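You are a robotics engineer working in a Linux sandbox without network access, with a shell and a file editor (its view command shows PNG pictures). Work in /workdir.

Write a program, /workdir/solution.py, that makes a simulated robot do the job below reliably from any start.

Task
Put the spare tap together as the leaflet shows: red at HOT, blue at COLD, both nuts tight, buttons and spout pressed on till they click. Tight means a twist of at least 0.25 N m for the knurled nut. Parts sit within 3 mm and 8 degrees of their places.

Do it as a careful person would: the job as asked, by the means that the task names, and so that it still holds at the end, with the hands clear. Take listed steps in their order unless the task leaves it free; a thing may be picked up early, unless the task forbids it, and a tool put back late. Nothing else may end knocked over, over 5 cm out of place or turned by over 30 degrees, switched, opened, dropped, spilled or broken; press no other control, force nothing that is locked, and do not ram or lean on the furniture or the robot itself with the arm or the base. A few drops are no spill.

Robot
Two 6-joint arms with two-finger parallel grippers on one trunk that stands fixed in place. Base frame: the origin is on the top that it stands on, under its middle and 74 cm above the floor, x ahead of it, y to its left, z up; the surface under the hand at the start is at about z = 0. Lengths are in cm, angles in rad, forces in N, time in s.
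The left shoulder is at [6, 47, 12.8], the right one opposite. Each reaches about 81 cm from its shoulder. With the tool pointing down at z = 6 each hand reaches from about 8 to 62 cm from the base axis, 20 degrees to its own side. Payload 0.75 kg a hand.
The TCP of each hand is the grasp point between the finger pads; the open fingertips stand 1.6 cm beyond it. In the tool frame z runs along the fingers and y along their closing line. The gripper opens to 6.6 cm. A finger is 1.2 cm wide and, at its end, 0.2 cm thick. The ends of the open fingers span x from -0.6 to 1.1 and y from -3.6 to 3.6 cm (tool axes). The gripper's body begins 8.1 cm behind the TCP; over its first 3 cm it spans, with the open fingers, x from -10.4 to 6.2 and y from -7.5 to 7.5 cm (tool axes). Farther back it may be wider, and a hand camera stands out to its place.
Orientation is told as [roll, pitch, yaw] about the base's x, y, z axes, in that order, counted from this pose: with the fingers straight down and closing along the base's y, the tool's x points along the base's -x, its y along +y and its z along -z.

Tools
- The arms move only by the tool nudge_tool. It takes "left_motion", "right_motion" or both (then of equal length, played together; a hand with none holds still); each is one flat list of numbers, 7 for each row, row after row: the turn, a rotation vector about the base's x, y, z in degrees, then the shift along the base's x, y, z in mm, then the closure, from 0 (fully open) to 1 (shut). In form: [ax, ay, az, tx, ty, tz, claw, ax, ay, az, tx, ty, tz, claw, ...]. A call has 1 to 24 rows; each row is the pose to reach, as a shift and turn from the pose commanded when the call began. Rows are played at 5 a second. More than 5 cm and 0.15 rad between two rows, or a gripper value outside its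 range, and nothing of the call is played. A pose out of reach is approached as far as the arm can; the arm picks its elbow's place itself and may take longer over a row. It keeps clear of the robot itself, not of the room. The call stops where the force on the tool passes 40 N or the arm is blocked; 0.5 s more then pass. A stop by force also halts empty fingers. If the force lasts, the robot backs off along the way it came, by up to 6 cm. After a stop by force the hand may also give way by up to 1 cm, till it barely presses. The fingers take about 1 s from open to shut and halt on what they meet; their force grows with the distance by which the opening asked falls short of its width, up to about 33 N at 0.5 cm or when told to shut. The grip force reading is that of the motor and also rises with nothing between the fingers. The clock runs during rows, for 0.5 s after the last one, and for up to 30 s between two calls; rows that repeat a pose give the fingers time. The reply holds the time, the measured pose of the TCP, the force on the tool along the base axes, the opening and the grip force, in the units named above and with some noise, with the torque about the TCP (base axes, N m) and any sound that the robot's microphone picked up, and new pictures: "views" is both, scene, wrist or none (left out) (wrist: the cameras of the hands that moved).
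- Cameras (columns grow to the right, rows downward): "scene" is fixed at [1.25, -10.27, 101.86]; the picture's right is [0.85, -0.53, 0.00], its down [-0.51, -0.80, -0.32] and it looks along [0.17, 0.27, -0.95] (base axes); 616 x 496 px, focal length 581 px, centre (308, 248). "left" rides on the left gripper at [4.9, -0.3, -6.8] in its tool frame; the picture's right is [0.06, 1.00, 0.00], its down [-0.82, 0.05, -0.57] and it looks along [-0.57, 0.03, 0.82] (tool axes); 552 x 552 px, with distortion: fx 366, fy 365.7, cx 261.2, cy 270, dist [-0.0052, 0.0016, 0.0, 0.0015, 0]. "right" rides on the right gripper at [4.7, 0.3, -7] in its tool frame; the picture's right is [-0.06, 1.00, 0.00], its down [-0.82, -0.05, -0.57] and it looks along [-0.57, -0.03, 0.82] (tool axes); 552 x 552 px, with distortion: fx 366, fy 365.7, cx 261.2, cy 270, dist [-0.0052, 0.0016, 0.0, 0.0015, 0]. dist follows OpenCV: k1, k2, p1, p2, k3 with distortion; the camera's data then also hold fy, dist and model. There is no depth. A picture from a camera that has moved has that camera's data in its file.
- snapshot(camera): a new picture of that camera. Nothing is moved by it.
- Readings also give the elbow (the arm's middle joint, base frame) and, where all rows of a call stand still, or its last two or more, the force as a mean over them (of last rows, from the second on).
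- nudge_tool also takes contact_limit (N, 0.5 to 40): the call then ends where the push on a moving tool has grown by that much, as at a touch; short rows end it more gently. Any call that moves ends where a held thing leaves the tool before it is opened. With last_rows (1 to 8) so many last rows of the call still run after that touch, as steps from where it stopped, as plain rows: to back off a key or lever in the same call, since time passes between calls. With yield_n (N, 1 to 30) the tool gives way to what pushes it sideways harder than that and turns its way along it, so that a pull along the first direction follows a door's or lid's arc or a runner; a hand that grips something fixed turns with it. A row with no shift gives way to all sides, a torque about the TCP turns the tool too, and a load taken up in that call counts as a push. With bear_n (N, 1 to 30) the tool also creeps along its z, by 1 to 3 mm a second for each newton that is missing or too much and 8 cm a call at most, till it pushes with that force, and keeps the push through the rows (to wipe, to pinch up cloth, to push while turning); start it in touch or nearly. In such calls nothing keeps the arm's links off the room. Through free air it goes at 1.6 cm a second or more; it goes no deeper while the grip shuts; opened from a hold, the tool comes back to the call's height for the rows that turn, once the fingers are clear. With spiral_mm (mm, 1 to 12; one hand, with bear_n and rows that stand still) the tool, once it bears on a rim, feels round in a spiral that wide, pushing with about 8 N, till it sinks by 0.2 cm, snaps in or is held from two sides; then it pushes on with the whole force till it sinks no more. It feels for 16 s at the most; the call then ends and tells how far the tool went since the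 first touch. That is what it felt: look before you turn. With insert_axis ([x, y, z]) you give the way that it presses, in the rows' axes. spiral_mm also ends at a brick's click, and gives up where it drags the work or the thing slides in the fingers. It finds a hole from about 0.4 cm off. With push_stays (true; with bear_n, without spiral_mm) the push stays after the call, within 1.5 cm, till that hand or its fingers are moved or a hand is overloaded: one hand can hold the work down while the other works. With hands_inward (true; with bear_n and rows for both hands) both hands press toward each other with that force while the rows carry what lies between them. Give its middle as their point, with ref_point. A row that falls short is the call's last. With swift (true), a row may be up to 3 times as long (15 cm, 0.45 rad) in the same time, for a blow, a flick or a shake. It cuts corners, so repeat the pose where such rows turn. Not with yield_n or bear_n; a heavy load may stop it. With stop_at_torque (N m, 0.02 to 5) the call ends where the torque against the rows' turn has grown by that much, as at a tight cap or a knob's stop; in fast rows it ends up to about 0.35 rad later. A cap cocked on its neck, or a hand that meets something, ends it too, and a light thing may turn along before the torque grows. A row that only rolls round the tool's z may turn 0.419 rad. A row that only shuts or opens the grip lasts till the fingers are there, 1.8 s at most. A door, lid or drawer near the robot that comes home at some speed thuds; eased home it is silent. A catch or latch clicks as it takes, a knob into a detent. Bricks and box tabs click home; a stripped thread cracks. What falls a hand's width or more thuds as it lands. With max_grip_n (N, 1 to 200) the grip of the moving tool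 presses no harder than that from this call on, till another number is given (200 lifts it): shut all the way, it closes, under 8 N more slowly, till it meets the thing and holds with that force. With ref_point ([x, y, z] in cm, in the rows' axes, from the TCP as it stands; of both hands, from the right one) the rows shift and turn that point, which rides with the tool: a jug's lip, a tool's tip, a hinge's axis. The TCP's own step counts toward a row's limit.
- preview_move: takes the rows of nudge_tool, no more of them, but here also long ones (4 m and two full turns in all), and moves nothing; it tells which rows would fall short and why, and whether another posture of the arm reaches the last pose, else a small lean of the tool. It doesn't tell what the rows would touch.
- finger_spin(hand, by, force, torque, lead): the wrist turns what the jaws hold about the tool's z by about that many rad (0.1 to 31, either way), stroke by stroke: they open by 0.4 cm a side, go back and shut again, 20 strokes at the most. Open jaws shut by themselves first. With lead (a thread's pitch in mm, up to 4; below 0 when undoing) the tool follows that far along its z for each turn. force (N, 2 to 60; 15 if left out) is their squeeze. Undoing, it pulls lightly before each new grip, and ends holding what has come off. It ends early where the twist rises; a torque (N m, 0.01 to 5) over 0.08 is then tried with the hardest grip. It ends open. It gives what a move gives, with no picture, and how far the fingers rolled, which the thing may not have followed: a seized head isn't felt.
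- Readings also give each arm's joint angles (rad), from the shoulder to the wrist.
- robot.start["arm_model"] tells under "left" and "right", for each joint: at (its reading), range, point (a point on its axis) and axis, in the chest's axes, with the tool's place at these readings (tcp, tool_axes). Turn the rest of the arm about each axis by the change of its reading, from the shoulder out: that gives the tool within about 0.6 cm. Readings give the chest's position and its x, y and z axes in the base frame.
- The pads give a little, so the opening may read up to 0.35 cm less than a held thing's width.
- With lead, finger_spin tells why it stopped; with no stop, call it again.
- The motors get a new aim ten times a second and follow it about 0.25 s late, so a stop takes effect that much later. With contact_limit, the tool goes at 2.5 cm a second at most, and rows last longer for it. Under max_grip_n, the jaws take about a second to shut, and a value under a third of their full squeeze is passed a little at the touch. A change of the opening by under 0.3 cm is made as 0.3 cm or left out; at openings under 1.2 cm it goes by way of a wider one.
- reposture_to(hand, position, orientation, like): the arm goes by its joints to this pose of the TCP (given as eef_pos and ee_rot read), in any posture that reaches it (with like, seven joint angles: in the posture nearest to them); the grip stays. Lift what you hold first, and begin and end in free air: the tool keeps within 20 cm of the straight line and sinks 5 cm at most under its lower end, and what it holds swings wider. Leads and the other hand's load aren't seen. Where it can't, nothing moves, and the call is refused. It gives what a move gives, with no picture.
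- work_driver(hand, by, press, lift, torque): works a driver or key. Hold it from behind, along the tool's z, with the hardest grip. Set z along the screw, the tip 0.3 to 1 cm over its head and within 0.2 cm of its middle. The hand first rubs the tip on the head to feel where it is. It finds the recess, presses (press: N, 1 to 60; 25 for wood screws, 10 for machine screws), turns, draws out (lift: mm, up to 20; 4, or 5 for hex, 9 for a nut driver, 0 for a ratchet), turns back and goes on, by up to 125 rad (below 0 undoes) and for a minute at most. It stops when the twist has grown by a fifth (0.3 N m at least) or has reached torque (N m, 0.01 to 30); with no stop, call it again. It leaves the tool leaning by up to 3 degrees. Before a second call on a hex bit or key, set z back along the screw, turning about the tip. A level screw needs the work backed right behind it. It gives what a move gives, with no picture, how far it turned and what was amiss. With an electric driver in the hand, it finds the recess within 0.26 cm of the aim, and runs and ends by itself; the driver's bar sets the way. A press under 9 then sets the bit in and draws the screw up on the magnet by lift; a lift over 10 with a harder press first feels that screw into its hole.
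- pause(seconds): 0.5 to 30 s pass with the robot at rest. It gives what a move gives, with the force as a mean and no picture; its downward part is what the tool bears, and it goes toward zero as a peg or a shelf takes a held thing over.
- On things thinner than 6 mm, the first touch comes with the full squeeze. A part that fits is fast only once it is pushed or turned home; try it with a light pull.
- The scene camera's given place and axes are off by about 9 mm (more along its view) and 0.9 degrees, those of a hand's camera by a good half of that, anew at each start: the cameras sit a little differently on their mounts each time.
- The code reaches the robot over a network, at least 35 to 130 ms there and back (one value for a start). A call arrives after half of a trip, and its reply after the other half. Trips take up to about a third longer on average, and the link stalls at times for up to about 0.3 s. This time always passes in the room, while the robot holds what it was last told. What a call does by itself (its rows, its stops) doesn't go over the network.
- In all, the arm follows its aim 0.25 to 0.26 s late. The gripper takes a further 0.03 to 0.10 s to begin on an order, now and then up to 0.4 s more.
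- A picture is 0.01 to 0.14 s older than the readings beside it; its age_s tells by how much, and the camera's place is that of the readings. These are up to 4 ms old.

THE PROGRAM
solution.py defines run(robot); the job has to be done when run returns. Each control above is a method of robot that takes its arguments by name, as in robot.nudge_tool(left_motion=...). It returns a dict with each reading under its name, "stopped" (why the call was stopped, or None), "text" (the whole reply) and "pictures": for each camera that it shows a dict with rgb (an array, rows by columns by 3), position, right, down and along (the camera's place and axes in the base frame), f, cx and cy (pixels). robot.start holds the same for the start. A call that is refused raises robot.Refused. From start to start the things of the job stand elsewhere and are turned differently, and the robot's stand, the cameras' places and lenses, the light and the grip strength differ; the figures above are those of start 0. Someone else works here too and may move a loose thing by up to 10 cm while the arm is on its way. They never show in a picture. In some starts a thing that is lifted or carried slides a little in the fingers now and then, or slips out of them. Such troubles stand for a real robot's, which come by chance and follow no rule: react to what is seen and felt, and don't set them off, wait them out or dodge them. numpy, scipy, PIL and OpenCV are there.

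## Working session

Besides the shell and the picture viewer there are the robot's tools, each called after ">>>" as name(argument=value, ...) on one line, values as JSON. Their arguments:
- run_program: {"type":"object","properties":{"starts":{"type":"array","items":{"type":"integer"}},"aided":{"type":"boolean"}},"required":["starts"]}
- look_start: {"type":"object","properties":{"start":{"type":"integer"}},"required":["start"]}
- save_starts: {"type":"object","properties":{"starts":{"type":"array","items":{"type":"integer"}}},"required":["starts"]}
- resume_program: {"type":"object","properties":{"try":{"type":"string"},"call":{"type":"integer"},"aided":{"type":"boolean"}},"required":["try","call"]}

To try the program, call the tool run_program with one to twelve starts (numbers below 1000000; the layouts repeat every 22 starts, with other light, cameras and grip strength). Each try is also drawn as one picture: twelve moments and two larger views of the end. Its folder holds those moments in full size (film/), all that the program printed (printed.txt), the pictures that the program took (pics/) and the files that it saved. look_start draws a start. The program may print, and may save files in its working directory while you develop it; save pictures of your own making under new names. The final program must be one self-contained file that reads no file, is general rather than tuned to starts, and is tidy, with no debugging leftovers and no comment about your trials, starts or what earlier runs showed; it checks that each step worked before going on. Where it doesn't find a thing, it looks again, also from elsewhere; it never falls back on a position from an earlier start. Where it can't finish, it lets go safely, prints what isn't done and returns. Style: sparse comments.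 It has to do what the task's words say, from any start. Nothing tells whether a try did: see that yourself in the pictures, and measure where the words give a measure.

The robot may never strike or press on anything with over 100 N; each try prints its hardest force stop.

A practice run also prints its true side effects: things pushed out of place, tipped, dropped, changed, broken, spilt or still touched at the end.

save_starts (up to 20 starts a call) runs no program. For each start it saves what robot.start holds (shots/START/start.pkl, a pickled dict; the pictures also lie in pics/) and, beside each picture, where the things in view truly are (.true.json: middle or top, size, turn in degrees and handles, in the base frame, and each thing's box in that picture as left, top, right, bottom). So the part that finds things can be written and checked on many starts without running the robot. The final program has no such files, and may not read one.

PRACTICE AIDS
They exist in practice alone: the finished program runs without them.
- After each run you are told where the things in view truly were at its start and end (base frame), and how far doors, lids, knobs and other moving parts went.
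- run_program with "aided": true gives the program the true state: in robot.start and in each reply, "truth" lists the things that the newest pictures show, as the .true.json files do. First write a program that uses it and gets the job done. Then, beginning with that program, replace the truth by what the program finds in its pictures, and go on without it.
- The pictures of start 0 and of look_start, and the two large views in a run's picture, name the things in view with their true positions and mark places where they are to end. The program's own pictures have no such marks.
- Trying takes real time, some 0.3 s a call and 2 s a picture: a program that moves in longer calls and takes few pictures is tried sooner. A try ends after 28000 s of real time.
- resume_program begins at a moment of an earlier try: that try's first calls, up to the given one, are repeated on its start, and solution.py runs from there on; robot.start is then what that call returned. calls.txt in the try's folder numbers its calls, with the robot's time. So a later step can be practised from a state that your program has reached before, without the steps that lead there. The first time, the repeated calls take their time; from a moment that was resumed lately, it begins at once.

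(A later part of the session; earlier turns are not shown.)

```bash
cd /workdir; cat dev/src/i_job.py
```

```text
# ---------------------------------------------------------------- handling

class Handler(Mover):
    """Takes parts up and puts them down."""

    def __init__(self, robot):
        super().__init__(robot)
        self.shunned = []

    def loose(self, kind):
        return [t for t in self.world.find(kind) if t.parent is None]

    @staticmethod
    def slip(held):
        """How a part may sit differently between the fingers than it is thought to."""
        A = adjoint(inv(held) @ pose(PINCH))
        return A @ spread([0.08, 0.03, 0.08], [0.7, 2.0, 0.7]) @ A.T

    def lose(self, thing):
        self.world.doubts.append(thing.middle())
        self.world.remove(thing)

    def still_there(self, thing, arm, O):
        """Look at a part that is about to be taken. Returns it, as it may have been found anew."""
        view = self.look(arm)
        for found in self.loose(thing.kind):
            unchecked = found is thing and found.kind is SPOUT and found.visible < 0.6 and found.bare < 0.2
            if (found.seen_in is view or unchecked) and norm(found.middle() - apply(O, thing.model.centre)) < 0.7:
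                poses = variants(thing.kind, found.pose())
                moved = [np.abs(apply(V, thing.model.corners) - apply(O, thing.model.corners)).max() for V in poses]
                if min(moved) < 0.9:
                    if np.argmin(moved):
                        found.attach(None, poses[np.argmin(moved)], found.play())
                    return found
        if thing in self.world.things and thing.seen_in is not view:
            self.shunned.append((arm, O @ arm.grip.T))
            self.lose(thing)
        raise Trouble("the " + thing.kind.name + " is not where it was")

    def pick(self, thing, arm, grip):
        O, arm.grip = thing.pose(), grip
        arm.claw = 1 - max(grip.opening, 4.5) / FULL_GAP
        away = next((d for d in (9, 7.5, 6) if arm.slack(backed(O @ grip.T, d)) > 0), 4.5)
        self.travel(arm, backed(O @ grip.T, away))
        thing = self.still_there(thing, arm, O)
        arm.claw = 1 - grip.opening / FULL_GAP
        near = apply(inv(grip.T), thing.model.corners)
        top = near[norm(near[:, :2], axis=1) < 4, 2].min()
        arm.glide(backed(thing.pose() @ grip.T, np.clip(2.2 - top, 2.0, 4.5)))
        thing = self.still_there(thing, arm, O)
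        T = thing.pose() @ grip.T
        if Planner(self, thing).strain(arm, T, grip) == np.inf:
            raise Trouble("there is no room to take the " + thing.kind.name)
        arm.settle(backed(T, np.clip(2.0 - top, 1.8, 4.3)), side=0.12, height=0.4, degrees=1.5, tries=3)
        arm.glide(backed(T, 0.35), 1.0)
        arm.settle(T, side=0.06, height=0.08, degrees=1.0, tries=4)
        note("pick", thing.kind.name, arm.hand, untwist(inv(T) @ arm.pose()) * [10, 10, 10, 57, 57, 57], arm.force)  #D
        seen = inv(arm.pose()) @ thing.pose()
        arm.set_gap(0, rows=7)
        note("gap", arm.gap, arm.reply[arm.hand + "_finger_force"])  #D
        if abs(arm.gap - grip.width + 0.1) > 0.4:
            self.shunned.append((arm, T))
            raise Trouble("the " + thing.kind.name + " was not gripped")
        held = inv(grip.T)
        held[[0, 2], 3] = seen[[0, 2], 3]
        thing.attach(arm, arm.pose() @ held, self.slip(held))
        arm.held, arm.held_gap = thing, arm.gap
        arm.glide(shifted(arm.pose(), 2.5 * EZ), 1.0)
        up = shifted(arm.pose(), 2 * EZ)
        arm.glide(up if arm.slack(up) > 0 else backed(arm.pose(), 2))
        if thing.kind is SPOUT:
            self.look_holding(arm)

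    def check_hold(self, arm):
        thing = arm.held
        if thing and arm.gap < arm.held_gap - 0.45:
            arm.held = None
            self.lose(thing)
            raise Trouble("the " + thing.kind.name + " slipped out")

    def refind_held(self, arm, view):
        """Try the places to which a part may have slid or swung between the fingers."""
        thing, others, fits = arm.held, self.world.bodies(arm, [arm.held]), []
        swings = (0, 12, -12, 25, -25, 40, -40, 55, -55, 70, -70) if thing.kind is SPOUT else (0, 12, -12, 25, -25)
        for swing, slide in itertools.product(swings, (0, 0.4 * EX, -0.4 * EX, 0.4 * EZ)):
            local = pose(PINCH + slide) @ turn(EY, swing) @ pose(-PINCH) @ thing.local
            fits.append(fit(view, thing.model, inv(arm.mount) @ local, spread(0.25, 5), others, lifted=True))
        found = max(fits, key=lambda f: f.quality * f.amount)
        note("refind", found.quality, found.amount)  #D
        if found.quality > 0.5 and found.amount > 10:
            thing.attach(arm, arm.camera() @ found.T, spread(0.15, 3))
            self.world.track(view, arm, thing)

    def look_holding(self, arm):
        self.check_hold(arm)
        thing = arm.held
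        self.world.kalman.loosen(thing.slot, 0.2 * self.slip(thing.local))
        view = self.look(arm, False)
        if thing.seen_in is not view:
            self.refind_held(arm, view)
        note("held", thing.seen_in is view, untwist(pose(-PINCH) @ thing.local @ arm.grip.T @ pose(PINCH)) * [10, 10, 10, 57, 57, 57], arm.gap)  #D

    def tool_for(self, arm, O):
        return O @ inv(arm.held.local)

    def release(self, arm, parent, O, cov):
        arm.relax()
        thing, arm.held = arm.held, None
        thing.attach(parent, O, cov)
        arm.set_gap(arm.grip.opening)

    def withdraw(self, arm, by=4.5):
        arm.glide(backed(arm.pose(), 1.5), 1.0)
        for d in (by, by - 1.5, by - 3):
            if arm.slack(backed(arm.pose(), d)) > 0:
                return arm.glide(backed(arm.pose(), d))

    def set_down(self, arm, O):
        thing = arm.held
        rise = next((h for h in (4, 3, 2) if arm.slack(shifted(self.tool_for(arm, O), h * EZ)) > 0), 1.5)
        self.travel(arm, shifted(self.tool_for(arm, O), rise * EZ))
        self.look_holding(arm)
        arm.glide(shifted(self.tool_for(arm, O), 0.6 * EZ))
        arm.settle(shifted(self.tool_for(arm, O), 0.4 * EZ), side=0.3, degrees=1.0, tries=2)
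        O = shifted(O, (thing.pose() - O)[:3, 3] * [1, 1, 0])
        arm.lower(self.tool_for(arm, O), 3, 0.3, 0.25)
        self.check_hold(arm)
        self.release(arm, None, O, spread([0.2, 0.2, 0.02], [0.3, 0.3, 3], O) + thing.play() * (thing.kind is SPOUT))
        self.withdraw(arm)
        self.look(arm)

    def recover(self):
        """Get the hands into free air after something went wrong."""
        for arm in self.arms:
            try:
                try:
                    self.check_hold(arm)
                except Trouble as trouble:
                    note("TROUBLE", trouble)  #D
                    pass
                if arm in self.parked:
                    continue
                if arm.held is None and arm.claw > 0.9 and arm.gap > 0.3:
                    arm.set_gap(arm.gap + 1.0)
                for _ in range(3):
                    if self.room(arm, arm.q, self.cloud(arm), self.world.obstacles()) < 2.0:
                        arm.glide(shifted(arm.pose(), 2.5 * EZ) if arm.held else backed(arm.pose(), 2.5), 1.0)
            except Trouble as trouble:
                note("TROUBLE in recover", trouble)  #D
                continue


# --------------------------------------------------------------------- job

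NUT_HOME, TIGHT = 5.0, 0.25
NUDGES = [(0, 0), (0, 0), (0.08, 0), (-0.08, 0), (0, 0.08), (0, -0.08)]


class Job(Handler):
    def __init__(self, robot):
        super().__init__(robot)
        self.placed = {}

    def home_of(self, kind, side):
        across = 90 if kind in CARTRIDGES else 0
        return self.deck.pose() @ standing(0, side * SEAT_SPACING, across, LEVEL[kind])

    def bring(self, kind, side):
        """Get a part into a hand that can put it in its place. Returns the arm and the part's pose at home."""
        for _ in range(5):
            goal = self.home_of(kind, side)
            arm = next((a for a in self.arms if a.held), None)
            if arm:
                end, last = Planner(self, arm.held).carry(arm, goal if arm.held.kind is kind else None)
            else:
                if not self.search(lambda: self.loose(kind)):
                    raise Trouble("the " + kind.name + " was not found")
                thing = min(self.loose(kind), key=lambda t: norm(t.middle() - goal[:3, 3]))
                arm, grip, end, last = Planner(self, thing, self.shunned).plan(goal)
                self.pick(thing, arm, grip)
            if last:
                return arm, inv(self.deck.pose()) @ end
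            self.set_down(arm, end)
        raise Trouble("the " + kind.name + " could not be brought into reach")

    def insert(self, arm, home, side):
        thing = arm.held
        kind, rise = thing.kind, ENTRY[thing.kind] - LEVEL[thing.kind]

        def tool(height, nudge=(0, 0)):
            return self.tool_for(arm, self.deck.pose() @ home @ pose((*nudge, height)))

        def height():
            return (inv(self.deck.pose() @ home) @ thing.pose())[2, 3]

        aside = unit(tool(0)[:3, 0] * [1, 1, 0])
        options = [shifted(tool(rise + h), aside * d) for h, d in ((3, 4), (2, 3), (3, 0), (2, 0))]
        cloud, obstacles = self.cloud(arm), self.world.obstacles()
        self.travel(arm, next((T for T in options if arm.slack(T) > 0 and self.room(arm, arm.solve(T), cloud, obstacles) > 1.5),
                              tool(rise + 1.2)))
        self.look_holding(arm)
        if arm.slack(tool(0)) < -0.05:
            raise Trouble("the " + kind.name + " has turned in the fingers")
        arm.glide(tool(rise + 1.2))
        above, clicks = rise, arm.clicks
        for nudge in NUDGES:
            arm.glide(tool(above + 0.5, nudge), 1.0)
            self.look_holding(arm)
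            arm.settle(tool(above + 0.3, nudge), thing.local[:3, 3], side=0.035, height=0.15, degrees=0.6, tries=8)
            note("entry", kind.name, untwist(inv(self.deck.pose() @ home) @ thing.pose()) * [10, 10, 10, 57, 57, 57])  #D
            arm.lower(tool(0, nudge), 7 if kind is NUT else 10, 2.0)
            note("lowered", kind.name, untwist(inv(self.deck.pose() @ home) @ thing.pose()) * [10, 10, 10, 57, 57, 57], arm.force)  #D
            self.look_holding(arm)
            if height() < SEATED.get(kind, 0.27):
                break
            above = min(height() + 0.2, rise)
        else:
            raise Trouble("the " + kind.name + " does not go on")
        thing.clicked = arm.clicks > clicks
        self.placed[kind, side] = thing
        self.release(arm, self.deck, self.deck.pose() @ home @ pose(height() * EZ * (kind in SEATED)), spread([0.05, 0.05, 0.05], 1.0))
        self.withdraw(arm, 7)
        self.look(arm)
        note("placed", kind.name, thing.seen_in is self.last_view, untwist(inv(home) @ thing.local) * [10, 10, 10, 57, 57, 57])  #D

    def stance(self, thing, point, tip, leans, gap, cost):
        """The best arm and tool pose that bring a tip of the tool to a point from above."""
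        planner, grip, options = Planner(self, thing), Grip((0, 0, 0), gap, 0, 0, 0, 0), []
        for arm, lean in itertools.product(self.arms, leans):
            axis = unit(np.cross(point - arm.chain.shoulder, EZ))
            for yaw in range(0, 360, 10):
                T = pose(point) @ turn(axis, lean) @ turn(EZ, yaw) @ pose(R=DOWN) @ pose(-np.array(tip))
                options.append((cost(arm, T) + 0.6 * lean + (arm in self.parked), arm, T))
        least, best = np.inf, None
        for price, arm, T in sorted(options, key=lambda o: o[0]):
            if price < least and price + planner.strain(arm, T, grip) < least:
                least, best = price + planner.strain(arm, T, grip), (arm, T)
        if best is None:
            raise Trouble("the " + thing.kind.name + " is out of reach")
        return best

    def wring(self, arm):
        """Turn on in small steps till the twist is well over what makes a nut tight. Returns the twist borne."""
        twists = [0.0]
        while len(twists) < (20 if max(twists) > 0.14 else 6) and arm.aim[5] < arm.chain.high[5] - 0.04:
            arm.play([arm.aim + [0, 0, 0, 0, 0, 0.025]] * 2)
            twists.append(arm.twist)
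            if min(twists[-2:]) > 1.6 * TIGHT:
                break
        note("twists", twists, arm.gap)  #D
        return max(map(min, zip(twists, twists[1:])), default=0.0)

    def stroke(self, arm):
        """Turn the gripped nut as far as the wrist goes. Returns the most twist that it bore, if it met a stop."""
        while arm.q[5] < arm.chain.high[5] - 0.3:
            by = min(arm.chain.high[5] - 0.15 - arm.q[5], 2.8)
            goal = arm.solve(shifted(arm.pose(), -0.03 * by * EZ))
            goal[[0, 3, 5]] = arm.q[[0, 3, 5]] + [0, 0, by]
            try:
                arm.follow([goal], stop_at_torque=0.17)
            except Trouble:
                if "torque" not in str(arm.reply["stopped"]):
                    raise
            note("turned", "%.2f" % arm.q[5], arm.twist, (inv(self.deck.pose()) @ arm.pose())[:3, 3], arm.force, arm.gap)  #D
            if arm.reply["stopped"] or arm.twist > 0.17:
                borne = self.wring(arm)
                if borne > 0.17:
                    return borne
        return 0.0

    def tighten(self, nut, side):
        point, tip = apply(self.deck.pose(), (0, side * SEAT_SPACING, 5.95)), np.array([0.05, 0, PINCH[2]])
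        arm, T = self.stance(nut, point, tip, (0, 1.5, 3, 4.5, 6, 8), 5.4, lambda a, T: 3 * abs(a.solve(T)[5] + 2.75))
        T = inv(self.deck.pose()) @ T
        arm.claw = 1 - 5.4 / FULL_GAP
        self.travel(arm, backed(self.deck.pose() @ T, 5.5))
        self.look(arm, False)
        arm.glide(backed(self.deck.pose() @ T, 0.4))
        firm = 0
        for count in range(9):
            goal = shifted(self.deck.pose() @ T, -0.1 * min(count, 3) * EZ)
            arm.settle(goal, tip, side=0.06, height=0.1, degrees=1.5, tries=9)
            arm.set_gap(0, rows=7)
            note("nut grip", arm.gap, (inv(self.deck.pose()) @ arm.pose())[:3, 3])  #D
            if abs(arm.gap - 3.9) > 0.3:
                raise Trouble("the nut was not gripped")
            twist = self.stroke(arm)
            if twist:
                arm.play([arm.aim - [0, 0, 0, 0, 0, 0.02]])
            arm.set_gap(5.4)
            firm += (twist > 1.15 * TIGHT) + (twist > 1.4 * TIGHT)
            if firm > 1:
                break
            arm.follow([arm.solve(goal)])
        else:
            raise Trouble("the nut does not get tight")
        nut.attach(self.deck, self.deck.pose() @ standing(0, side * SEAT_SPACING, 0, NUT_HOME), spread(0.03, 0.3))
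        self.withdraw(arm, 7)

    def press(self, thing):
        """Push a part home with the closed fingertips."""
        top, tip = thing.model.pieces[thing.kind is SPOUT][5][:, 2].max(), np.array([0.35, 0, 1.6])
        arm, T = self.stance(thing, apply(thing.pose(), top * EZ), tip, (0, 6, 12, 20, 30, 40), 0, lambda a, T: 0)
        T, clicks = inv(self.deck.pose()) @ T, arm.clicks
        arm.claw = 0.4
        self.travel(arm, shifted(self.deck.pose() @ T, 2.5 * EZ))
        self.look(arm, False)
        arm.set_gap(0, rows=6)
        arm.glide(shifted(self.deck.pose() @ T, 0.7 * EZ))
        arm.settle(shifted(self.deck.pose() @ T, 0.5 * EZ), tip, side=0.1, height=0.2, degrees=2, tries=3)
        left = arm.lower(self.deck.pose() @ T, 30, 5.0, 0.3)
        note("pressed", thing.kind.name, "left %.2f" % left, arm.force, arm.clicks - clicks)  #D
        thing.clicked = arm.clicks > clicks
        arm.relax()
        arm.glide(shifted(arm.pose(), 2.5 * EZ), 1.0)
        if not thing.clicked:
            raise Trouble("the " + thing.kind.name + " did not click")

    def fit_part(self, kind, side):
        if (kind, side) not in self.placed:
            self.insert(*self.bring(kind, side), side)
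        thing = self.placed[kind, side]
        if kind is NUT:
            self.tighten(thing, side)
        elif kind in (*BUTTONS, SPOUT) and not thing.clicked:
            self.press(thing)
        thing.fixed = True


STEPS = [(RED_CARTRIDGE, 1), (BLUE_CARTRIDGE, -1), (NUT, 1), (NUT, -1), (COVER, 1), (COVER, -1), (HANDLE, 1), (HANDLE, -1),
         (RED_BUTTON, 1), (BLUE_BUTTON, -1), (FLANGE, 0), (SPOUT, 0)]


def run(robot):
    robot = Recorder(robot)  #D
    job, first = restore(robot)  #D
    if job is None:  #D
        job, first = Job(robot), 0
        job.find_deck()
        job.search(lambda: all(len(job.world.find(k)) >= k.count for k in ON_TABLE))
    for n, (kind, side) in list(enumerate(STEPS))[first:int(_os.environ.get("N", open("/workdir/dev/N").read()))]:
        checkpoint(job, n)  #D
        for _ in range(4):
            try:
                job.fit_part(kind, side)
                break
            except Trouble as trouble:
                note("TROUBLE", trouble)  #D
                job.recover()
        else:
            note("GAVE UP", kind.name)  #D
            break
    for arm in job.arms:
        job.park(arm)
    note("cpu", _time.process_time())  #D
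```

```bash
cd /workdir; cat dev/src/a_geom.py dev/src/b_models.py
```

```text
"""Assemble the spare tap. Lengths are in cm; poses are 4x4 matrices."""
import copy
import itertools

import cv2
import numpy as np
from scipy.linalg import block_diag
from scipy.spatial.transform import Rotation

norm = np.linalg.norm
rad = np.radians
EX, EY, EZ = np.eye(3)


# ---------------------------------------------------------------- geometry

def unit(v):
    return v / (norm(v, axis=-1, keepdims=True) + 1e-12)


def rot(v):
    x, y, z = v
    a = np.sqrt(x * x + y * y + z * z) + 1e-12
    k = np.array([[0, -z, y], [z, 0, -x], [-y, x, 0]]) / a
    return np.eye(3) + np.sin(a) * k + (1 - np.cos(a)) * k @ k


def rotvec(R):
    return Rotation.from_matrix(R[:3, :3]).as_rotvec()


def pose(p=(0, 0, 0), R=None):
    T = np.eye(4)
    T[:3, 3] = p
    if R is not None:
        T[:3, :3] = R
    return T


def turn(axis, degrees):
    return pose(R=rot(axis * rad(degrees)))


def inv(T):
    return pose(-T[:3, :3].T @ T[:3, 3], T[:3, :3].T)


def apply(T, p):
    return np.asarray(p) @ T[:3, :3].T + T[:3, 3]


def twist(x):
    return pose(x[:3], rot(x[3:]))


def untwist(T):
    return np.r_[T[:3, 3], rotvec(T)]


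def shifted(T, d):
    return pose(T[:3, 3] + d, T[:3, :3])


def blend(A, B, s):
    return pose(A[:3, 3] * (1 - s) + B[:3, 3] * s, rot(rotvec(B[:3, :3] @ A[:3, :3].T) * s) @ A[:3, :3])


def distance(A, B):
    return norm(A[:3, 3] - B[:3, 3])


def angle(A, B):
    return np.degrees(np.arccos(np.clip((np.sum(A[:3, :3] * B[:3, :3]) - 1) / 2, -1, 1)))


def tilt(T):
    return np.degrees(np.arccos(np.clip(T[2, 2], -1, 1)))


def heading(T):
    return np.degrees(np.arctan2(T[1, 0] - T[0, 1], T[0, 0] + T[1, 1]))


def standing(x, y, yaw=0.0, z=0.0):
    return pose((x, y, z), rot(EZ * rad(yaw)))


def adjoint(T):
    """Maps a small twist in T's own frame to the frame that T is given in."""
    A = np.zeros((6, 6))
    A[:3, :3] = A[3:, 3:] = T[:3, :3]
    A[:3, 3:] = np.cross(T[:3, 3], T[:3, :3].T).T
    return A


def thin_out(points, cell):
    return points[np.unique(np.round(points / cell), axis=0, return_index=True)[1]]


def spread(shift, degrees, T=None):
    """Covariance of a twist with these deviations; with T they are along the base's axes, for a twist of T."""
    cov = np.diag(np.r_[np.broadcast_to(shift, 3), rad(np.broadcast_to(degrees, 3))] ** 2)
    A = np.eye(6) if T is None else adjoint(pose(R=T[:3, :3].T))
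    return A @ cov @ A.T


# ------------------------------------------------------------ solid models

TABLE, BRASS, WHITE, RED, BLUE, WOOD, DARK, HOLE = range(8)


def circle(r, z, n=28):
    a = (np.arange(n) + 0.5) * 2 * np.pi / n
    return np.c_[1.004 * r * np.cos(a), 1.004 * r * np.sin(a), np.full(n, z)]


def rect(hx, hy, z, r=0.0):
    steps = (0.0, 45.0, 90.0) if r else (0.0,)
    return np.array([[sx * (hx - r) + r * np.cos(rad(90 * k + a)), sy * (hy - r) + r * np.sin(rad(90 * k + a)), z]
                     for k, (sx, sy) in enumerate(((1, 1), (-1, 1), (-1, -1), (1, -1))) for a in steps])


class Model:
    """Convex pieces for ray casting and collisions, and points along their edges for fitting."""

    def __init__(self, spacing=0.2):
        self.spacing = spacing
        self.pieces, self.edges, self.holes = [], [], []

    def loft(self, rings, material, at=(0, 0, 0), convex=True, fitted=True):
        V = np.array(rings, float) + at
        nxt = np.roll(V, -1, 1)
        side = unit(np.cross(nxt[1:] - V[:-1], V[1:] - nxt[:-1]) * np.sign(
            np.cross(V[0] - V[0].mean(0), nxt[0] - V[0]).sum(0) @ (V[1].mean(0) - V[0].mean(0))))
        cap = unit(np.cross(V - V.mean(1, keepdims=True), nxt - V).sum(1))
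        cap *= np.sign(cap[0] @ (V[1].mean(0) - V[0].mean(0)))
        for a, b in [(0, len(V) - 1)] if convex else [(k, k + 1) for k in range(len(V) - 1)]:
            pts = V[a:b + 1].reshape(-1, 3)
            n = np.vstack([side[a:b].reshape(-1, 3), -cap[a], cap[b]])
            centre = pts.mean(0)
            self.pieces.append((n, (pts @ n.T).max(0), material, centre, norm(pts - centre, axis=1).max(), pts))
        if fitted:
            faces = np.concatenate([np.broadcast_to(-cap[0], V[:1].shape), side, np.broadcast_to(cap[-1], V[:1].shape)])
            self._edge(V, nxt, faces[:-1], faces[1:], material)
            self._edge(V[:-1], V[1:], np.roll(side, 1, 1), side, material)
        return self

    def box(self, lo, hi, material, fitted=True):
        c, h = (np.array(lo) + hi) / 2, (np.array(hi) - lo) / 2
        return self.loft([rect(h[0], h[1], -h[2]), rect(h[0], h[1], h[2])], material, c, fitted=fitted)

    def hole(self, ring, up=1.0):
        n = np.broadcast_to(EZ * up, ring.shape)
        a, b = ring, np.roll(ring, -1, 0)
        self._edge(a, b, n, unit(np.cross(EZ, b - a)), HOLE)
        self.holes.append((ring, EZ * up))
        return self

    def _edge(self, a, b, n1, n2, material):
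        rows = np.concatenate([a, b, n1, n2], -1).reshape(-1, 12)
        self.edges.append(np.c_[rows, np.full(len(rows), material)])

    def done(self):
        E = np.vstack(self.edges)
        length = norm(E[:, 3:6] - E[:, :3], axis=1)
        count = np.maximum(1, np.round(length / self.spacing)).astype(int)
        self.edge_of = i = np.repeat(np.arange(len(E)), count)
        self.share = np.concatenate([(np.arange(c) + 0.5) / c for c in count])[:, None]
        self.points = E[i, :3] * (1 - self.share) + E[i, 3:6] * self.share
        self.tangent = unit(E[i, 3:6] - E[i, :3])
        self.n1, self.n2, self.material = E[i, 6:9], E[i, 9:12], E[i, 12].astype(int)
        self.length = (length / count)[i]
        self.corners = np.vstack([p[5] for p in self.pieces])
        self.centre = (self.corners.min(0) + self.corners.max(0)) / 2
        self.radius = norm(self.corners - self.centre, axis=1).max()
        self.probes = np.vstack([0.75 * p[5][::1 + len(p[5]) // 24] + 0.25 * p[3] for p in self.pieces])
        self.skin = thin_out(self.points, 0.6)
        return self

    def cast(self, origin, rays):
        """Distance and material of the first hit of each unit ray."""
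        depth, material = np.full(len(rays), np.inf), np.zeros(len(rays), int)
        for n, d, mat, centre, radius, _ in self.pieces:
            c = centre - origin
            i = np.flatnonzero(c @ c - np.maximum(rays @ c, 0) ** 2 < radius ** 2)
            if len(i):
                slope = rays[i] @ n.T + 1e-12
                t = (d - n @ origin) / slope
                enter = np.where(slope < 0, t, -np.inf).max(1)
                hit = (enter < np.where(slope > 0, t, np.inf).min(1)) & (enter > 0) & (enter < depth[i])
                depth[i[hit]], material[i[hit]] = enter[hit], mat
        return depth, material

    def clearance(self, points, limit=3.0):
        """Roughly the distance of each point from the model, up to the limit."""
        out = np.full(len(points), float(limit))
        for n, d, _, centre, radius, _ in self.pieces:
            i = np.flatnonzero(((points - centre) ** 2).sum(1) < (radius + limit) ** 2)
            if len(i):
                out[i] = np.minimum(out[i], (points[i] @ n.T - d).max(1))
        return out


DECK_TOP, SEAT_SPACING = 4.0, 10.0
FULL_GAP = 6.6
PINCH = np.array([0.35, 0.0, 1.25])  # where the fingertips meet a part, in the tool frame


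def deck_model():
    m = Model(0.35).loft([rect(4.5, 14.5, 2.3, 0.15), rect(4.5, 14.5, 3.9, 0.15), rect(4.4, 14.4, DECK_TOP, 0.1)], WHITE)
    for side in (-1, 0, 1):
        at = (0, side * SEAT_SPACING, DECK_TOP)
        m.loft([rect(2.2, 2.2, 0, 0.24), rect(2.2, 2.2, 0.42, 0.24), rect(2.12, 2.12, 0.5, 0.16)], BRASS, at)
        if side:
            m.loft([circle(1.55, 0.5), circle(1.55, 2.13), circle(1.44, 2.24)], BRASS, at)
            m.box((-4.5, 13.5 * side - 1, 0), (4.5, 13.5 * side + 1, 2.3), WOOD, fitted=False)
            m.box((-1.1, 15.6 * side - 1.1, 0), (1.1, 15.6 * side + 1.1, 0.3), WHITE, fitted=False)
        else:
            m.loft([rect(0.87, 0.87, 0.5), rect(0.87, 0.87, 3.48), rect(0.67, 0.67, 3.68)], BRASS, at)
    return m


def leaflet_model():
    side = [(-9.6, 0.1), (-9.3, 0.1), (4.8, 26.3), (4.5, 26.3)]
    m = Model(0.8).loft([[(y, -x, z) for y, z in side] for x in (-21.1, 21.1)], WHITE)
    return m.box((-9.3, -21.1, 0), (9.6, 21.1, 0.3), WHITE, fitted=False)


def spout_stand_model():
    m = Model(0.3).box((-4, -6.25, 0), (4, 6.25, 1.4), WOOD)
    for y in (-2.75, 2.75):  # the peg is at one of these two places
        m.box((-0.8, y - 0.8, 1.4), (0.8, y + 0.8, 3.3), WOOD, fitted=False)
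    return m


def cartridge_model(colour):
    m = Model(0.15).loft([circle(1.04, 0), circle(1.04, 1.7)], colour)
    m.box((-1.44, -0.24, 1.4), (1.44, 0.24, 1.75), BRASS)
    m.loft([circle(0.65, 1.7, 16), circle(0.65, 3.07, 16)], BRASS)
    m.box((-0.38, -0.38, 3.07), (0.38, 0.38, 5.32), BRASS)
    return m.loft([circle(0.3, 5.32, 12), circle(0.3, 6.2, 12)], BRASS)


def slab_model(half, height, bevel, foot=0.0):
    rings = [rect(half, half, foot, 0.25), rect(half, half, height - bevel, 0.25), rect(half - 0.3, half - 0.3, height, 0.1)]
    return Model(0.15).loft(rings, BRASS)


def disc_model(radius, height, chamfer, colour):
    return Model(0.15).loft([circle(radius, 0), circle(radius, height - chamfer), circle(radius - chamfer, height)], colour)


def spout_model():
    m = Model(0.25).loft([rect(2.02, 2.02, 0, 0.2), rect(2.02, 2.02, 9.0, 0.2)], BRASS)
    m.loft([rect(2.17, 2.17, 8.85, 0.25), rect(2.17, 2.17, 9.7, 0.25), rect(1.85, 1.85, 10.0, 0.1)], BRASS)
    outer = [(-1.9, 8.26), (-3.7, 9.61), (-5.6, 10.41), (-7.6, 10.63), (-9.5, 10.21), (-11.0, 9.26), (-12.15, 7.91)]
    inner = [(-1.9, 5.6), (-3.8, 7.76), (-5.6, 8.8), (-7.4, 9.17), (-9.0, 8.9), (-10.3, 8.14), (-11.11, 7.21)]
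    w = 1.48
    m.loft([[(a, w, b), (a, -w, b), (c, -w, d), (c, w, d)] for (a, b), (c, d) in zip(outer, inner)], BRASS, convex=False)
    return m.loft([circle(0.65, 6.6, 8), circle(0.65, 7.7, 8)], DARK, (-10.7, 0, 0), fitted=False)


def finger_model(gap, root=-5.6):
    m = Model(0.15)
    for side in (1, -1):
        rings = []
        for z in (root, 1.6):
            t = (1.6 - z) / 4.1
            x0, x1, y0, y1 = -0.13 - 1.485 * t, 0.87 + 0.81 * t, gap / 2 + 0.415 * t, gap / 2 + 0.16 + 1.82 * t
            rings.append([(x1, side * y1, z), (x0, side * y1, z), (x0, side * y0, z), (x1, side * y0, z)])
        m.loft(rings, DARK)
    m.done()
    m.n1[m.points[:, 2] < -2.2] = 0  # only the tapered ends are fitted
    return m


def block(lo, hi, cell=1.6):
    """Points that fill a box."""
    axes = [np.linspace(a, b, 2 + int((b - a) / cell)) for a, b in zip(lo, hi)]
    return np.stack(np.meshgrid(*axes), -1).reshape(-1, 3)


PALM = np.vstack([block((-3, -7.5, -11.1), (3, 7.5, -8.1), 2.2), block((-11.2, -2.4, -13.5), (-6, 2.4, -8.1), 2.8),
                  block((3, -1, -8.5), (6.2, 1, -6.0), 2.6), block((-3.5, -3.5, -22), (3.5, 3.5, -14), 4.1)])


def hand_points(gap):
    tips = block((0, 0, -1), (1, 1, 1), 0.6)
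    points = []
    for z in (1.6, 1.0, 0.2, -1.0, -2.5, -4.0, -6.0):
        t = (1.6 - max(z, -4.0)) / 4.1
        x = -0.13 - 1.485 * t + tips[:, 0] * (1 + 2.3 * t + (z < -3))
        y = np.sign(tips[:, 2] + 0.01) * (gap / 2 + 0.415 * t + np.round(tips[:, 1]) * (0.16 + 1.4 * t))
        points.append(np.unique(np.c_[x, y, np.full(len(x), z)], axis=0))
    return np.vstack(points + [PALM])


class Kind:
    """A sort of thing: its shape, how many there are, and the turn about z that leaves it looking the same."""

    def __init__(self, name, model, colour, count=1, symmetry=0, loose=True):
        self.name, self.model, self.colour = name, model.done(), colour
        self.count, self.symmetry, self.loose = count, symmetry, loose
        self.size = norm(model.corners[:, :2], axis=1).max()

    def resting(self, R):
        """The pose with that orientation in which it stands on the table, its middle over the origin."""
        middle = R[:3, :3] @ self.model.centre
        return shifted(R, -np.r_[middle[:2], apply(R, self.model.corners)[:, 2].min()])


DECK = Kind("deck", deck_model(), WHITE, symmetry=180, loose=False)
LEAFLET = Kind("leaflet", leaflet_model(), WHITE, symmetry=360, loose=False)
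SPOUT_STAND = Kind("spout stand", spout_stand_model(), WOOD, symmetry=180, loose=False)
CARTRIDGE_STAND = Kind("cartridge stand", Model(0.3).box((-5, -2.2, 0), (5, 2.2, 1.4), WOOD), WOOD, symmetry=180, loose=False)
RED_CARTRIDGE = Kind("red cartridge", cartridge_model(RED), RED, symmetry=180)
BLUE_CARTRIDGE = Kind("blue cartridge", cartridge_model(BLUE), BLUE, symmetry=180)
NUT = Kind("nut", disc_model(1.89, 1.6, 0.06, BRASS).hole(circle(0.756, 1.6)), BRASS, 2)
COVER = Kind("cover", slab_model(2.6, 3.3, 0.44).hole(circle(0.733, 3.3)), BRASS, 2, 90)
HANDLE = Kind("handle", slab_model(2.2, 2.1, 0.3, 0.7).hole(rect(0.433, 0.433, 2.1))
              .loft([circle(1.2, 0, 12), circle(1.2, 0.7, 12)], BRASS, fitted=False), BRASS, 2, 90)
RED_BUTTON = Kind("red button", disc_model(0.99, 1.17, 0.14, RED), RED)
BLUE_BUTTON = Kind("blue button", disc_model(0.99, 1.17, 0.14, BLUE), BLUE)
FLANGE = Kind("flange", slab_model(2.7, 1.3, 0.3).hole(rect(0.968, 0.968, 1.3)), BRASS, 1, 90)
SPOUT = Kind("spout", spout_model(), BRASS, symmetry=360)
CARTRIDGES, BUTTONS = (RED_CARTRIDGE, BLUE_CARTRIDGE), (RED_BUTTON, BLUE_BUTTON)
ON_TABLE = (*CARTRIDGES, NUT, COVER, HANDLE, *BUTTONS, FLANGE, SPOUT, SPOUT_STAND, CARTRIDGE_STAND)
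```

```bash
cd /workdir; cat dev/src/c_view.py dev/src/d_kin.py
```

```text
# ------------------------------------------------------------------ vision

def ramp(x, lo, hi):
    return np.clip((x - lo) / (hi - lo), 0, 1)


def table_colour(rgb, known=None):
    """The table's tint in this picture. It is the bluest of the large surfaces."""
    r, g, b = np.log(cv2.blur(rgb.astype(np.float32), (5, 5))[::4, ::4].reshape(-1, 3) + 6).T
    tint = np.c_[(r + g) / 2 - b, r - g]
    if known is None:
        return np.median(tint[tint[:, 0] < np.percentile(tint[:, 0], 3) + 0.1], 0)
    plain = norm(tint - known, axis=1) < 0.1
    return (known + np.median(tint[plain], 0)) / 2 if plain.mean() > 0.12 else known


class View:
    """A picture with its lens, and maps of how much each pixel looks like each material."""

    def __init__(self, picture, balance):
        self.f, self.fy = picture["f"], picture.get("fy", picture["f"])
        self.cx, self.cy = picture["cx"], picture["cy"]
        self.dist = np.array(picture.get("dist", np.zeros(5)), float)
        u, _, vt = np.linalg.svd(np.array([picture["right"], picture["down"], picture["along"]], float).T)
        self.told = pose(picture["position"], u @ vt)
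        self.rgb = cv2.GaussianBlur(picture["rgb"].astype(np.float32), (0, 0), 0.7)
        self.height, self.width = self.rgb.shape[:2]
        r, g, b = np.moveaxis(np.log(self.rgb + 6), 2, 0)
        self.yellow = (r + g) / 2 - b - balance[0]
        self.red = r - g - balance[1]
        self.light = (r + g + b) / 3
        self.maps = np.dstack([self.yellow, self.red, self.light]).astype(np.float32)
        self.blocked = np.zeros(self.rgb.shape[:2], np.float32)
        warm = self.red - 0.3 * self.yellow
        self.looks = {
            TABLE: ramp(np.abs(self.yellow), 0.14, 0.08) * ramp(np.abs(self.red), 0.12, 0.07),
            BRASS: ramp(self.yellow, 0.36, 0.54) * ramp(warm, 0.17, 0.12),
            WOOD: ramp(self.yellow, 0.42, 0.52) * ramp(warm, 0.13, 0.18) * ramp(warm, 0.42, 0.3),
            RED: ramp(warm, 0.3, 0.5),
            BLUE: ramp(-self.yellow, 0.1, 0.25),
        }
        plain = self.light[self.looks[TABLE] > 0.5]
        level = np.median(plain) if len(plain) > 2000 else np.median(self.light) - 0.3
        self.looks[WHITE] = (ramp(self.yellow, 0.14, 0.22) * ramp(self.yellow, 0.55, 0.45) * ramp(warm, 0.25, 0.2)
                             * ramp(self.light - level, -0.1, 0.15))

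    def _distortion(self, x, y):
        k1, k2, p1, p2, k3 = self.dist
        r2 = np.minimum(x * x + y * y, 3)
        k = r2 * (k1 + r2 * (k2 + r2 * k3))
        return x * k + 2 * p1 * x * y + p2 * (r2 + 2 * x * x), y * k + p1 * (r2 + 2 * y * y) + 2 * p2 * x * y

    def project(self, P):
        z = np.maximum(P[..., 2], 0.5)
        x, y = P[..., 0] / z, P[..., 1] / z
        dx, dy = self._distortion(np.clip(x, -2, 2), np.clip(y, -2, 2))
        return np.stack([(x + dx) * self.f + self.cx, (y + dy) * self.fy + self.cy], -1)

    def rays(self, uv):
        x, y = (uv[..., 0] - self.cx) / self.f, (uv[..., 1] - self.cy) / self.fy
        dx, dy = self._distortion(x, y)
        return unit(np.stack([x - dx, y - dy, np.ones_like(x)], -1))

    def inside(self, uv, margin=3):
        return (uv > margin).all(-1) & (uv[..., 0] < self.width - 1 - margin) & (uv[..., 1] < self.height - 1 - margin)

    def sample(self, image, uv):
        flat = uv.reshape(len(uv), -1, 2).astype(np.float32)
        out = cv2.remap(image, flat[..., 0], flat[..., 1], cv2.INTER_LINEAR, borderMode=cv2.BORDER_REPLICATE)
        return out.reshape(uv.shape[:-1] + image.shape[2:])

    def outlines(self, model, T):
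        """Picture polygons of a model's pieces, the farthest first, then of its holes."""
        shapes = []
        for piece in sorted(model.pieces, key=lambda p: -norm(apply(T, p[3]))):
            P = apply(T, piece[5])
            if P[:, 2].min() < 1 < P[:, 2].max():
                a, b = P[P[:, 2] >= 1][:, None], P[P[:, 2] < 1][None]
                P = np.vstack([a[:, 0], (a + (b - a) * (a[..., 2:] - 1) / (a[..., 2:] - b[..., 2:])).reshape(-1, 3)])
            if P[:, 2].min() > 0.9:
                shapes.append((cv2.convexHull(self.project(P).astype(np.float32))[:, 0], piece[2]))
        eye = inv(T)[:3, 3]
        return shapes + [(self.project(apply(T, ring)), HOLE) for ring, n in model.holes if (eye - ring[0]) @ n > 0]

    def mask(self, model, T, grow=0):
        out = np.zeros((self.height, self.width), np.uint8)
        for polygon, _ in self.outlines(model, T):
            corners = np.round(polygon * 8).astype(np.int32)
            cv2.fillConvexPoly(out, corners, 1, shift=3)
            if grow:
                cv2.polylines(out, [corners], True, 1, 2 * grow, shift=3)
        return out

    def agreement(self, model, T, others):
        """The share of a model that is in plain sight, and the share of that where the table shows instead."""
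        P = apply(T, model.probes)
        uv = self.project(P)
        clear = self.inside(uv) & (P[:, 2] > 1.5) & (self.sample(self.blocked, uv) < 0.01)
        if clear.any():
            clear &= cast(others, unit(P))[0] > model.cast(inv(T)[:3, 3], unit(P) @ T[:3, :3])[0] - 0.1
        return clear.mean(), self.sample(self.looks[TABLE], uv)[clear].sum() / max(clear.sum(), 1)


class Evidence:
    """Coarse maps of what speaks for or against each material, where the picture is not yet accounted for."""

    def __init__(self, view, unexplained, step):
        self.view, self.step, self.pad = view, step, 40

        def coarse(image):
            small = cv2.resize(image.astype(np.float32), None, fx=1 / step, fy=1 / step, interpolation=cv2.INTER_AREA)
            return cv2.copyMakeBorder(small, *[self.pad] * 4, cv2.BORDER_CONSTANT)

        self.of = {m: coarse(view.looks[m] * unexplained) for m in (BRASS, WHITE, RED, BLUE, WOOD)}
        table, total = coarse(view.looks[TABLE] * (view.blocked < 0.01)), sum(self.of.values())
        self.inner = {m: 1.4 * e - 0.4 * total - 2 * table for m, e in self.of.items()}
        self.inner[HOLE] = 0.3 * table - 0.5 * self.of[BRASS]

    def match(self, model, T, colour, slide):
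        """Best gain of a model's silhouette within so many pixels of its place, and its offset there."""
        shapes = [((p + 0.5) / self.step - 0.5 + self.pad, m) for p, m in self.view.outlines(model, T)]
        if not shapes:
            return -np.inf, np.zeros(2)
        r = min(int(slide / self.step) + 1, self.pad - 1)
        points, size = np.vstack([p for p, _ in shapes]), np.array(self.inner[HOLE].shape[::-1])
        lo = np.clip(np.floor(points.min(0)) - 3, r, size - r - 1).astype(int)
        hi = np.clip(np.ceil(points.max(0)) + 3, lo + 1, size - r).astype(int)
        label = np.zeros((hi - lo)[::-1], np.uint8)
        for polygon, material in shapes:
            inset = polygon - 0.35 * unit(polygon - polygon.mean(0))
            cv2.fillConvexPoly(label, np.round((inset - lo) * 8).astype(np.int32), material, shift=3)
        window = np.s_[lo[1] - r:hi[1] + r, lo[0] - r:hi[0] + r]
        ring = (cv2.dilate(label, np.ones((5, 5))) > 0) & (label == 0)
        layers = [(self.inner[m], label == m) for m in {m for _, m in shapes} if m in self.inner]
        gain = sum(cv2.matchTemplate(e[window], t.astype(np.float32), cv2.TM_CCORR)
                   for e, t in layers + [(-0.6 * self.of[colour], ring)])
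        _, best, _, at = cv2.minMaxLoc(gain)
        return best * self.step ** 2, (np.array(at) - r) * self.step


def cast(bodies, rays):
    """First hit of camera rays among (model, pose in the camera) pairs."""
    depth, material = np.full(len(rays), np.inf), np.zeros(len(rays), int)
    for model, T in bodies:
        c = apply(T, model.centre)
        if len(rays) and c @ c - max((rays @ c).max(), 0) ** 2 < model.radius ** 2:
            d, m = model.cast(inv(T)[:3, 3], rays @ T[:3, :3])
            material = np.where(d < depth, m, material)
            depth = np.minimum(d, depth)
    return depth, material


def contrast(maps, inner, outer):
    """A value that falls from 1 to 0 where the inner material gives way to the outer one."""
    yellow, red, light = np.moveaxis(maps, -1, 0)
    if inner == outer or inner == HOLE:
        return light * (-2.0 if inner == HOLE else 2.0)
    if RED in (inner, outer):
        value, first = ramp(red - 0.3 * np.maximum(yellow - 0.4, 0), *((0.15, 0.8) if BRASS not in (inner, outer) else (0.4, 0.9))), RED
    elif DARK in (inner, outer):
        value, first = -1.2 * light, DARK
    elif BLUE in (inner, outer):
        value, first = ramp(-yellow, *((0.08, 0.45) if TABLE in (inner, outer) else (-0.6, 0.4))), BLUE
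    elif TABLE in (inner, outer):
        value, first = -ramp(yellow, 0.08, 0.6 if WHITE not in (inner, outer) else 0.4), TABLE
    elif WHITE in (inner, outer):
        value, first = -ramp(yellow, 0.5, 1.0), WHITE
    else:
        value, first = ramp(red - 0.35 * yellow, 0.0, 0.25), WOOD
    return value if inner == first else -value


class Outline:
    """The visible edge points of a posed model, and what the picture shows across them."""

    def __init__(self, view, model, T, others=(), reach=8, inner_edges=True, lifted=False):
        P = apply(T, model.points)
        eye = inv(T)[:3, 3] - model.points
        f1, f2 = (model.n1 * eye).sum(1), (model.n2 * eye).sum(1)
        hole = model.material == HOLE
        rim = (f1 > 0.25 * norm(eye, axis=1)) & ((f2 > 0) | (not lifted))
        i = np.flatnonzero(np.where(hole, rim, f1 * f2 < 0) & (P[:, 2] > 1.5))
        uv = view.project(P[i])
        along = view.project(P[i] + 0.01 * model.tangent[i] @ T[:3, :3].T) - uv
        normal = unit(along[:, ::-1] * [1, -1])
        outward = np.where(hole[i, None], -model.n2[i], model.n1[i] / np.abs(f1[i, None]) + model.n2[i] / np.abs(f2[i, None]))
        normal *= np.sign(((view.project(P[i] + 0.01 * unit(outward) @ T[:3, :3].T) - uv) * normal).sum(1))[:, None]
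        weight = np.minimum(norm(along, axis=1) * 100 * model.length[i] / 6, 1)
        keep = view.inside(uv)
        i, uv, normal, weight = i[keep], uv[keep], normal[keep], weight[keep]
        own = norm(P[i], axis=1)
        bodies = [(model, T), *others]
        ahead, _ = cast(bodies, unit(P[i]) if len(i) else P[i])
        behind, outer = cast(bodies, view.rays(uv + 2.5 * normal))
        inner = model.material[i]
        keep = (ahead > own - 0.12) & ((behind > own + 0.05) | (inner == HOLE) | ((outer != inner) & (behind > own - 0.3)))
        if lifted:  # anything may show through a hole
            inner, outer = (np.where(hole[i], BRASS, m) for m in (inner, outer))
            keep |= hole[i] & (ahead > own - 0.12)
        if not inner_edges:
            keep &= inner != outer
        self.in_picture = weight[keep].sum()
        if keep.any():
            keep &= view.sample(view.blocked, uv) < 0.01
        self.index, self.uv, self.normal = i[keep], uv[keep], normal[keep]
        self.inner, self.outer = inner[keep], outer[keep]
        self.weight = weight[keep] * np.where(self.inner == self.outer, 0.3, 1)
        self.view, self.points, self.reach = view, model.points[self.index], reach
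        if len(self.index):
            self._scan()

    def _scan(self):
        steps = np.arange(-self.reach - 2, self.reach + 3)
        at = self.uv[:, None] + steps[:, None] * self.normal[:, None]
        maps, rgb = self.view.sample(self.view.maps, at), self.view.sample(self.view.rgb, at)
        value = np.zeros(at.shape[:2])
        for a, b in set(zip(self.inner, self.outer)):
            k = (self.inner == a) & (self.outer == b)
            value[k] = contrast(maps[k], a, b)
        fall = 0.5 * (value[:, :-4] + value[:, 1:-3] - value[:, 3:-1] - value[:, 4:])
        same = (self.inner == self.outer)[:, None]
        self.score = np.clip(np.where(same, np.abs(fall), fall), 0, 1)
        self.score[self.view.sample(self.view.blocked, at[:, 2:-2]) > 0.01] = 0
        self.slope = norm(rgb[:, 2:] - rgb[:, :-2], axis=2)
        self.steps = steps[2:-2]

    def match(self, expected, sigma):
        """Offset and strength of the likeliest edge near the expected offsets."""
        rows = np.arange(len(expected))
        k = (self.score * (0.02 + np.exp(-0.5 * ((self.steps - expected[:, None]) / sigma) ** 2))).argmax(1)
        strength = self.score[rows, k]
        near = np.clip(k[:, None] + [0, 1, 2], 1, self.slope.shape[1] - 2)
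        j = near[rows, self.slope[rows[:, None], near].argmax(1)]
        a, b, c = (self.slope[rows, j + d] for d in (-1, 0, 1))
        peak = (b >= a) & (b >= c)
        fine = np.clip(0.5 * (a - c) / np.minimum(a - 2 * b + c, -1e-6), -0.5, 0.5)
        return np.where(peak, j - 1 + fine, k) - self.reach, ramp(strength, 0.06, 0.4) * np.where(peak, 1, 0.4)

    def offsets(self, T):
        """How far each point has moved along its normal at pose T, and the derivative by a twist."""
        P = apply(T, self.points)
        n = self.normal * self.view.f / P[:, 2:]
        g = np.c_[n, -(n * P[:, :2]).sum(1) / P[:, 2]] @ T[:3, :3]
        return ((self.view.project(P) - self.uv) * self.normal).sum(1), np.c_[g, np.cross(self.points, g)]


class Fit:
    """A model's pose in a picture; info is what the picture tells about a twist in the model's frame."""

    def __init__(self, T, info=None, pull=None, quality=0.0, amount=0.0, seen=0.0):
        self.T, self.quality, self.amount, self.seen = T, quality, amount, seen
        self.info = np.zeros((6, 6)) if info is None else info
        self.pull = np.zeros(6) if pull is None else pull


def fit(view, model, T, cov, others=(), reaches=(12, 5, 3), start=None, lifted=False):
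    """Refine the pose T, known up to the covariance cov, from the model's edges."""
    prior, T0, T = np.linalg.inv(cov), T, T if start is None else start
    for reach in reaches:
        line = Outline(view, model, T, others, reach, reach < 6, lifted)
        if len(line.index) < 6:
            return Fit(T0)
        for sigma in np.geomspace(max(reach * 0.7, 2), max(reach * 0.2, 1.2), 4):
            offset, J = line.offsets(T)
            found, strength = line.match(offset, sigma)
            scale = max(sigma * 0.5, 0.6)
            x, away = np.zeros(6), untwist(inv(T0) @ T)
            for _ in range(3):
                error = found - offset - J @ x
                w = line.weight * strength / (1 + (error / scale) ** 2) ** 1.5 / (1.5 * scale) ** 2
                H = J.T @ (J * w[:, None])
                x = np.linalg.solve(H + prior, J.T @ (w * (found - offset)) - prior @ away)
            T = T @ twist(x)
    error = found - line.offsets(T)[0]
    good = line.weight * strength * (np.abs(error) < 1.3)
    main = line.inner != line.outer
    return Fit(T, H, J.T @ (w * error), good[main].sum() / (line.weight[main].sum() + 1), good.sum(),
               line.weight.sum() / (line.in_picture + 1e-6))


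# -------------------------------------------------------------- kinematics

DOWN = np.diag([-1.0, 1, -1])


class Chain:
    """One arm's links, from the robot's own arm model. Joints: waist, shoulder, elbow, roll, wrist, spin."""

    def __init__(self, start, hand):
        model, used = start["arm_model"][hand], [0, 1, 3, 4, 5, 6]
        chest = pose(start["chest position"], np.array(start["chest axes"]).T)
        point = apply(chest, np.array(model["point"])[used])
        self.shoulder = point[1]
        self.upper, self.fore = norm(point[2] - point[1]), norm(point[4] - point[2])
        self.hand = norm(apply(chest, model["tcp"]) - point[4])
        self.side = 1 if hand == "left" else -1
        rise = np.arcsin((point[2, 2] - point[1, 2]) / self.upper)
        if (point[2] - point[1])[:2] @ (point[4] - point[1])[:2] < 0:
            rise = np.pi - rise
        self.crank = np.pi / 2 - rise - model["at"][1]
        limits = np.array(model["range"])[used]
        self.low, self.high = limits[:, 0], limits[:, 1]

    def frames(self, q):
        """Tool pose, and a point and the axis of each joint."""
        A = rot(EZ * q[0])
        B = A @ rot(EY * (q[1] + self.crank - np.pi / 2))
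        C = A @ rot(EY * (q[1] + q[2] - np.pi / 2))
        D = C @ rot(EX * q[3])
        E = D @ rot(EY * q[4])
        elbow = self.shoulder + B[:, 0] * self.upper
        wrist = elbow + C[:, 0] * self.fore
        R = E @ rot(EX * q[5]) @ np.array([[0, 0, 1.0], [0, 1, 0], [-1, 0, 0]])
        points = np.array([self.shoulder, self.shoulder, elbow, wrist, wrist, wrist])
        return pose(wrist + E[:, 0] * self.hand, R), points, np.array([EZ, A[:, 1], A[:, 1], C[:, 0], D[:, 1], E[:, 0]])

    def tool(self, q):
        return self.frames(q)[0]

    def jacobian(self, q):
        """Shift and turn of the TCP, in base axes, for each joint."""
        T, points, axes = self.frames(q)
        return np.vstack([np.cross(axes, T[:3, 3] - points).T, axes.T])

    def stretch(self, T):
        return norm(T[:3, 3] - T[:3, 2] * self.hand - self.shoulder)

    def joints(self, T):
        w = T[:3, 3] - T[:3, 2] * self.hand - self.shoulder
        a, b = self.upper, self.fore
        d = np.clip(norm(w), 5, a + b - 1e-3)
        waist = np.arctan2(w[1], w[0])
        rise = np.arctan2(w[2], np.hypot(w[0], w[1])) + np.arccos((a * a + d * d - b * b) / (2 * a * d))
        bend = np.pi - np.arccos((a * a + b * b - d * d) / (2 * a * b))
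        M = (rot(EZ * waist) @ rot(EY * (bend - rise))).T @ T[:3, :3]
        wrist, roll = np.arccos(np.clip(M[0, 2], -1, 1)), np.arctan2(M[1, 2], -M[2, 2])
        N = (rot(EX * roll) @ rot(EY * wrist)).T @ M
        return np.array([waist, np.pi / 2 - rise - self.crank, bend + self.crank, roll, wrist, np.arctan2(N[2, 1], N[1, 1])])
```

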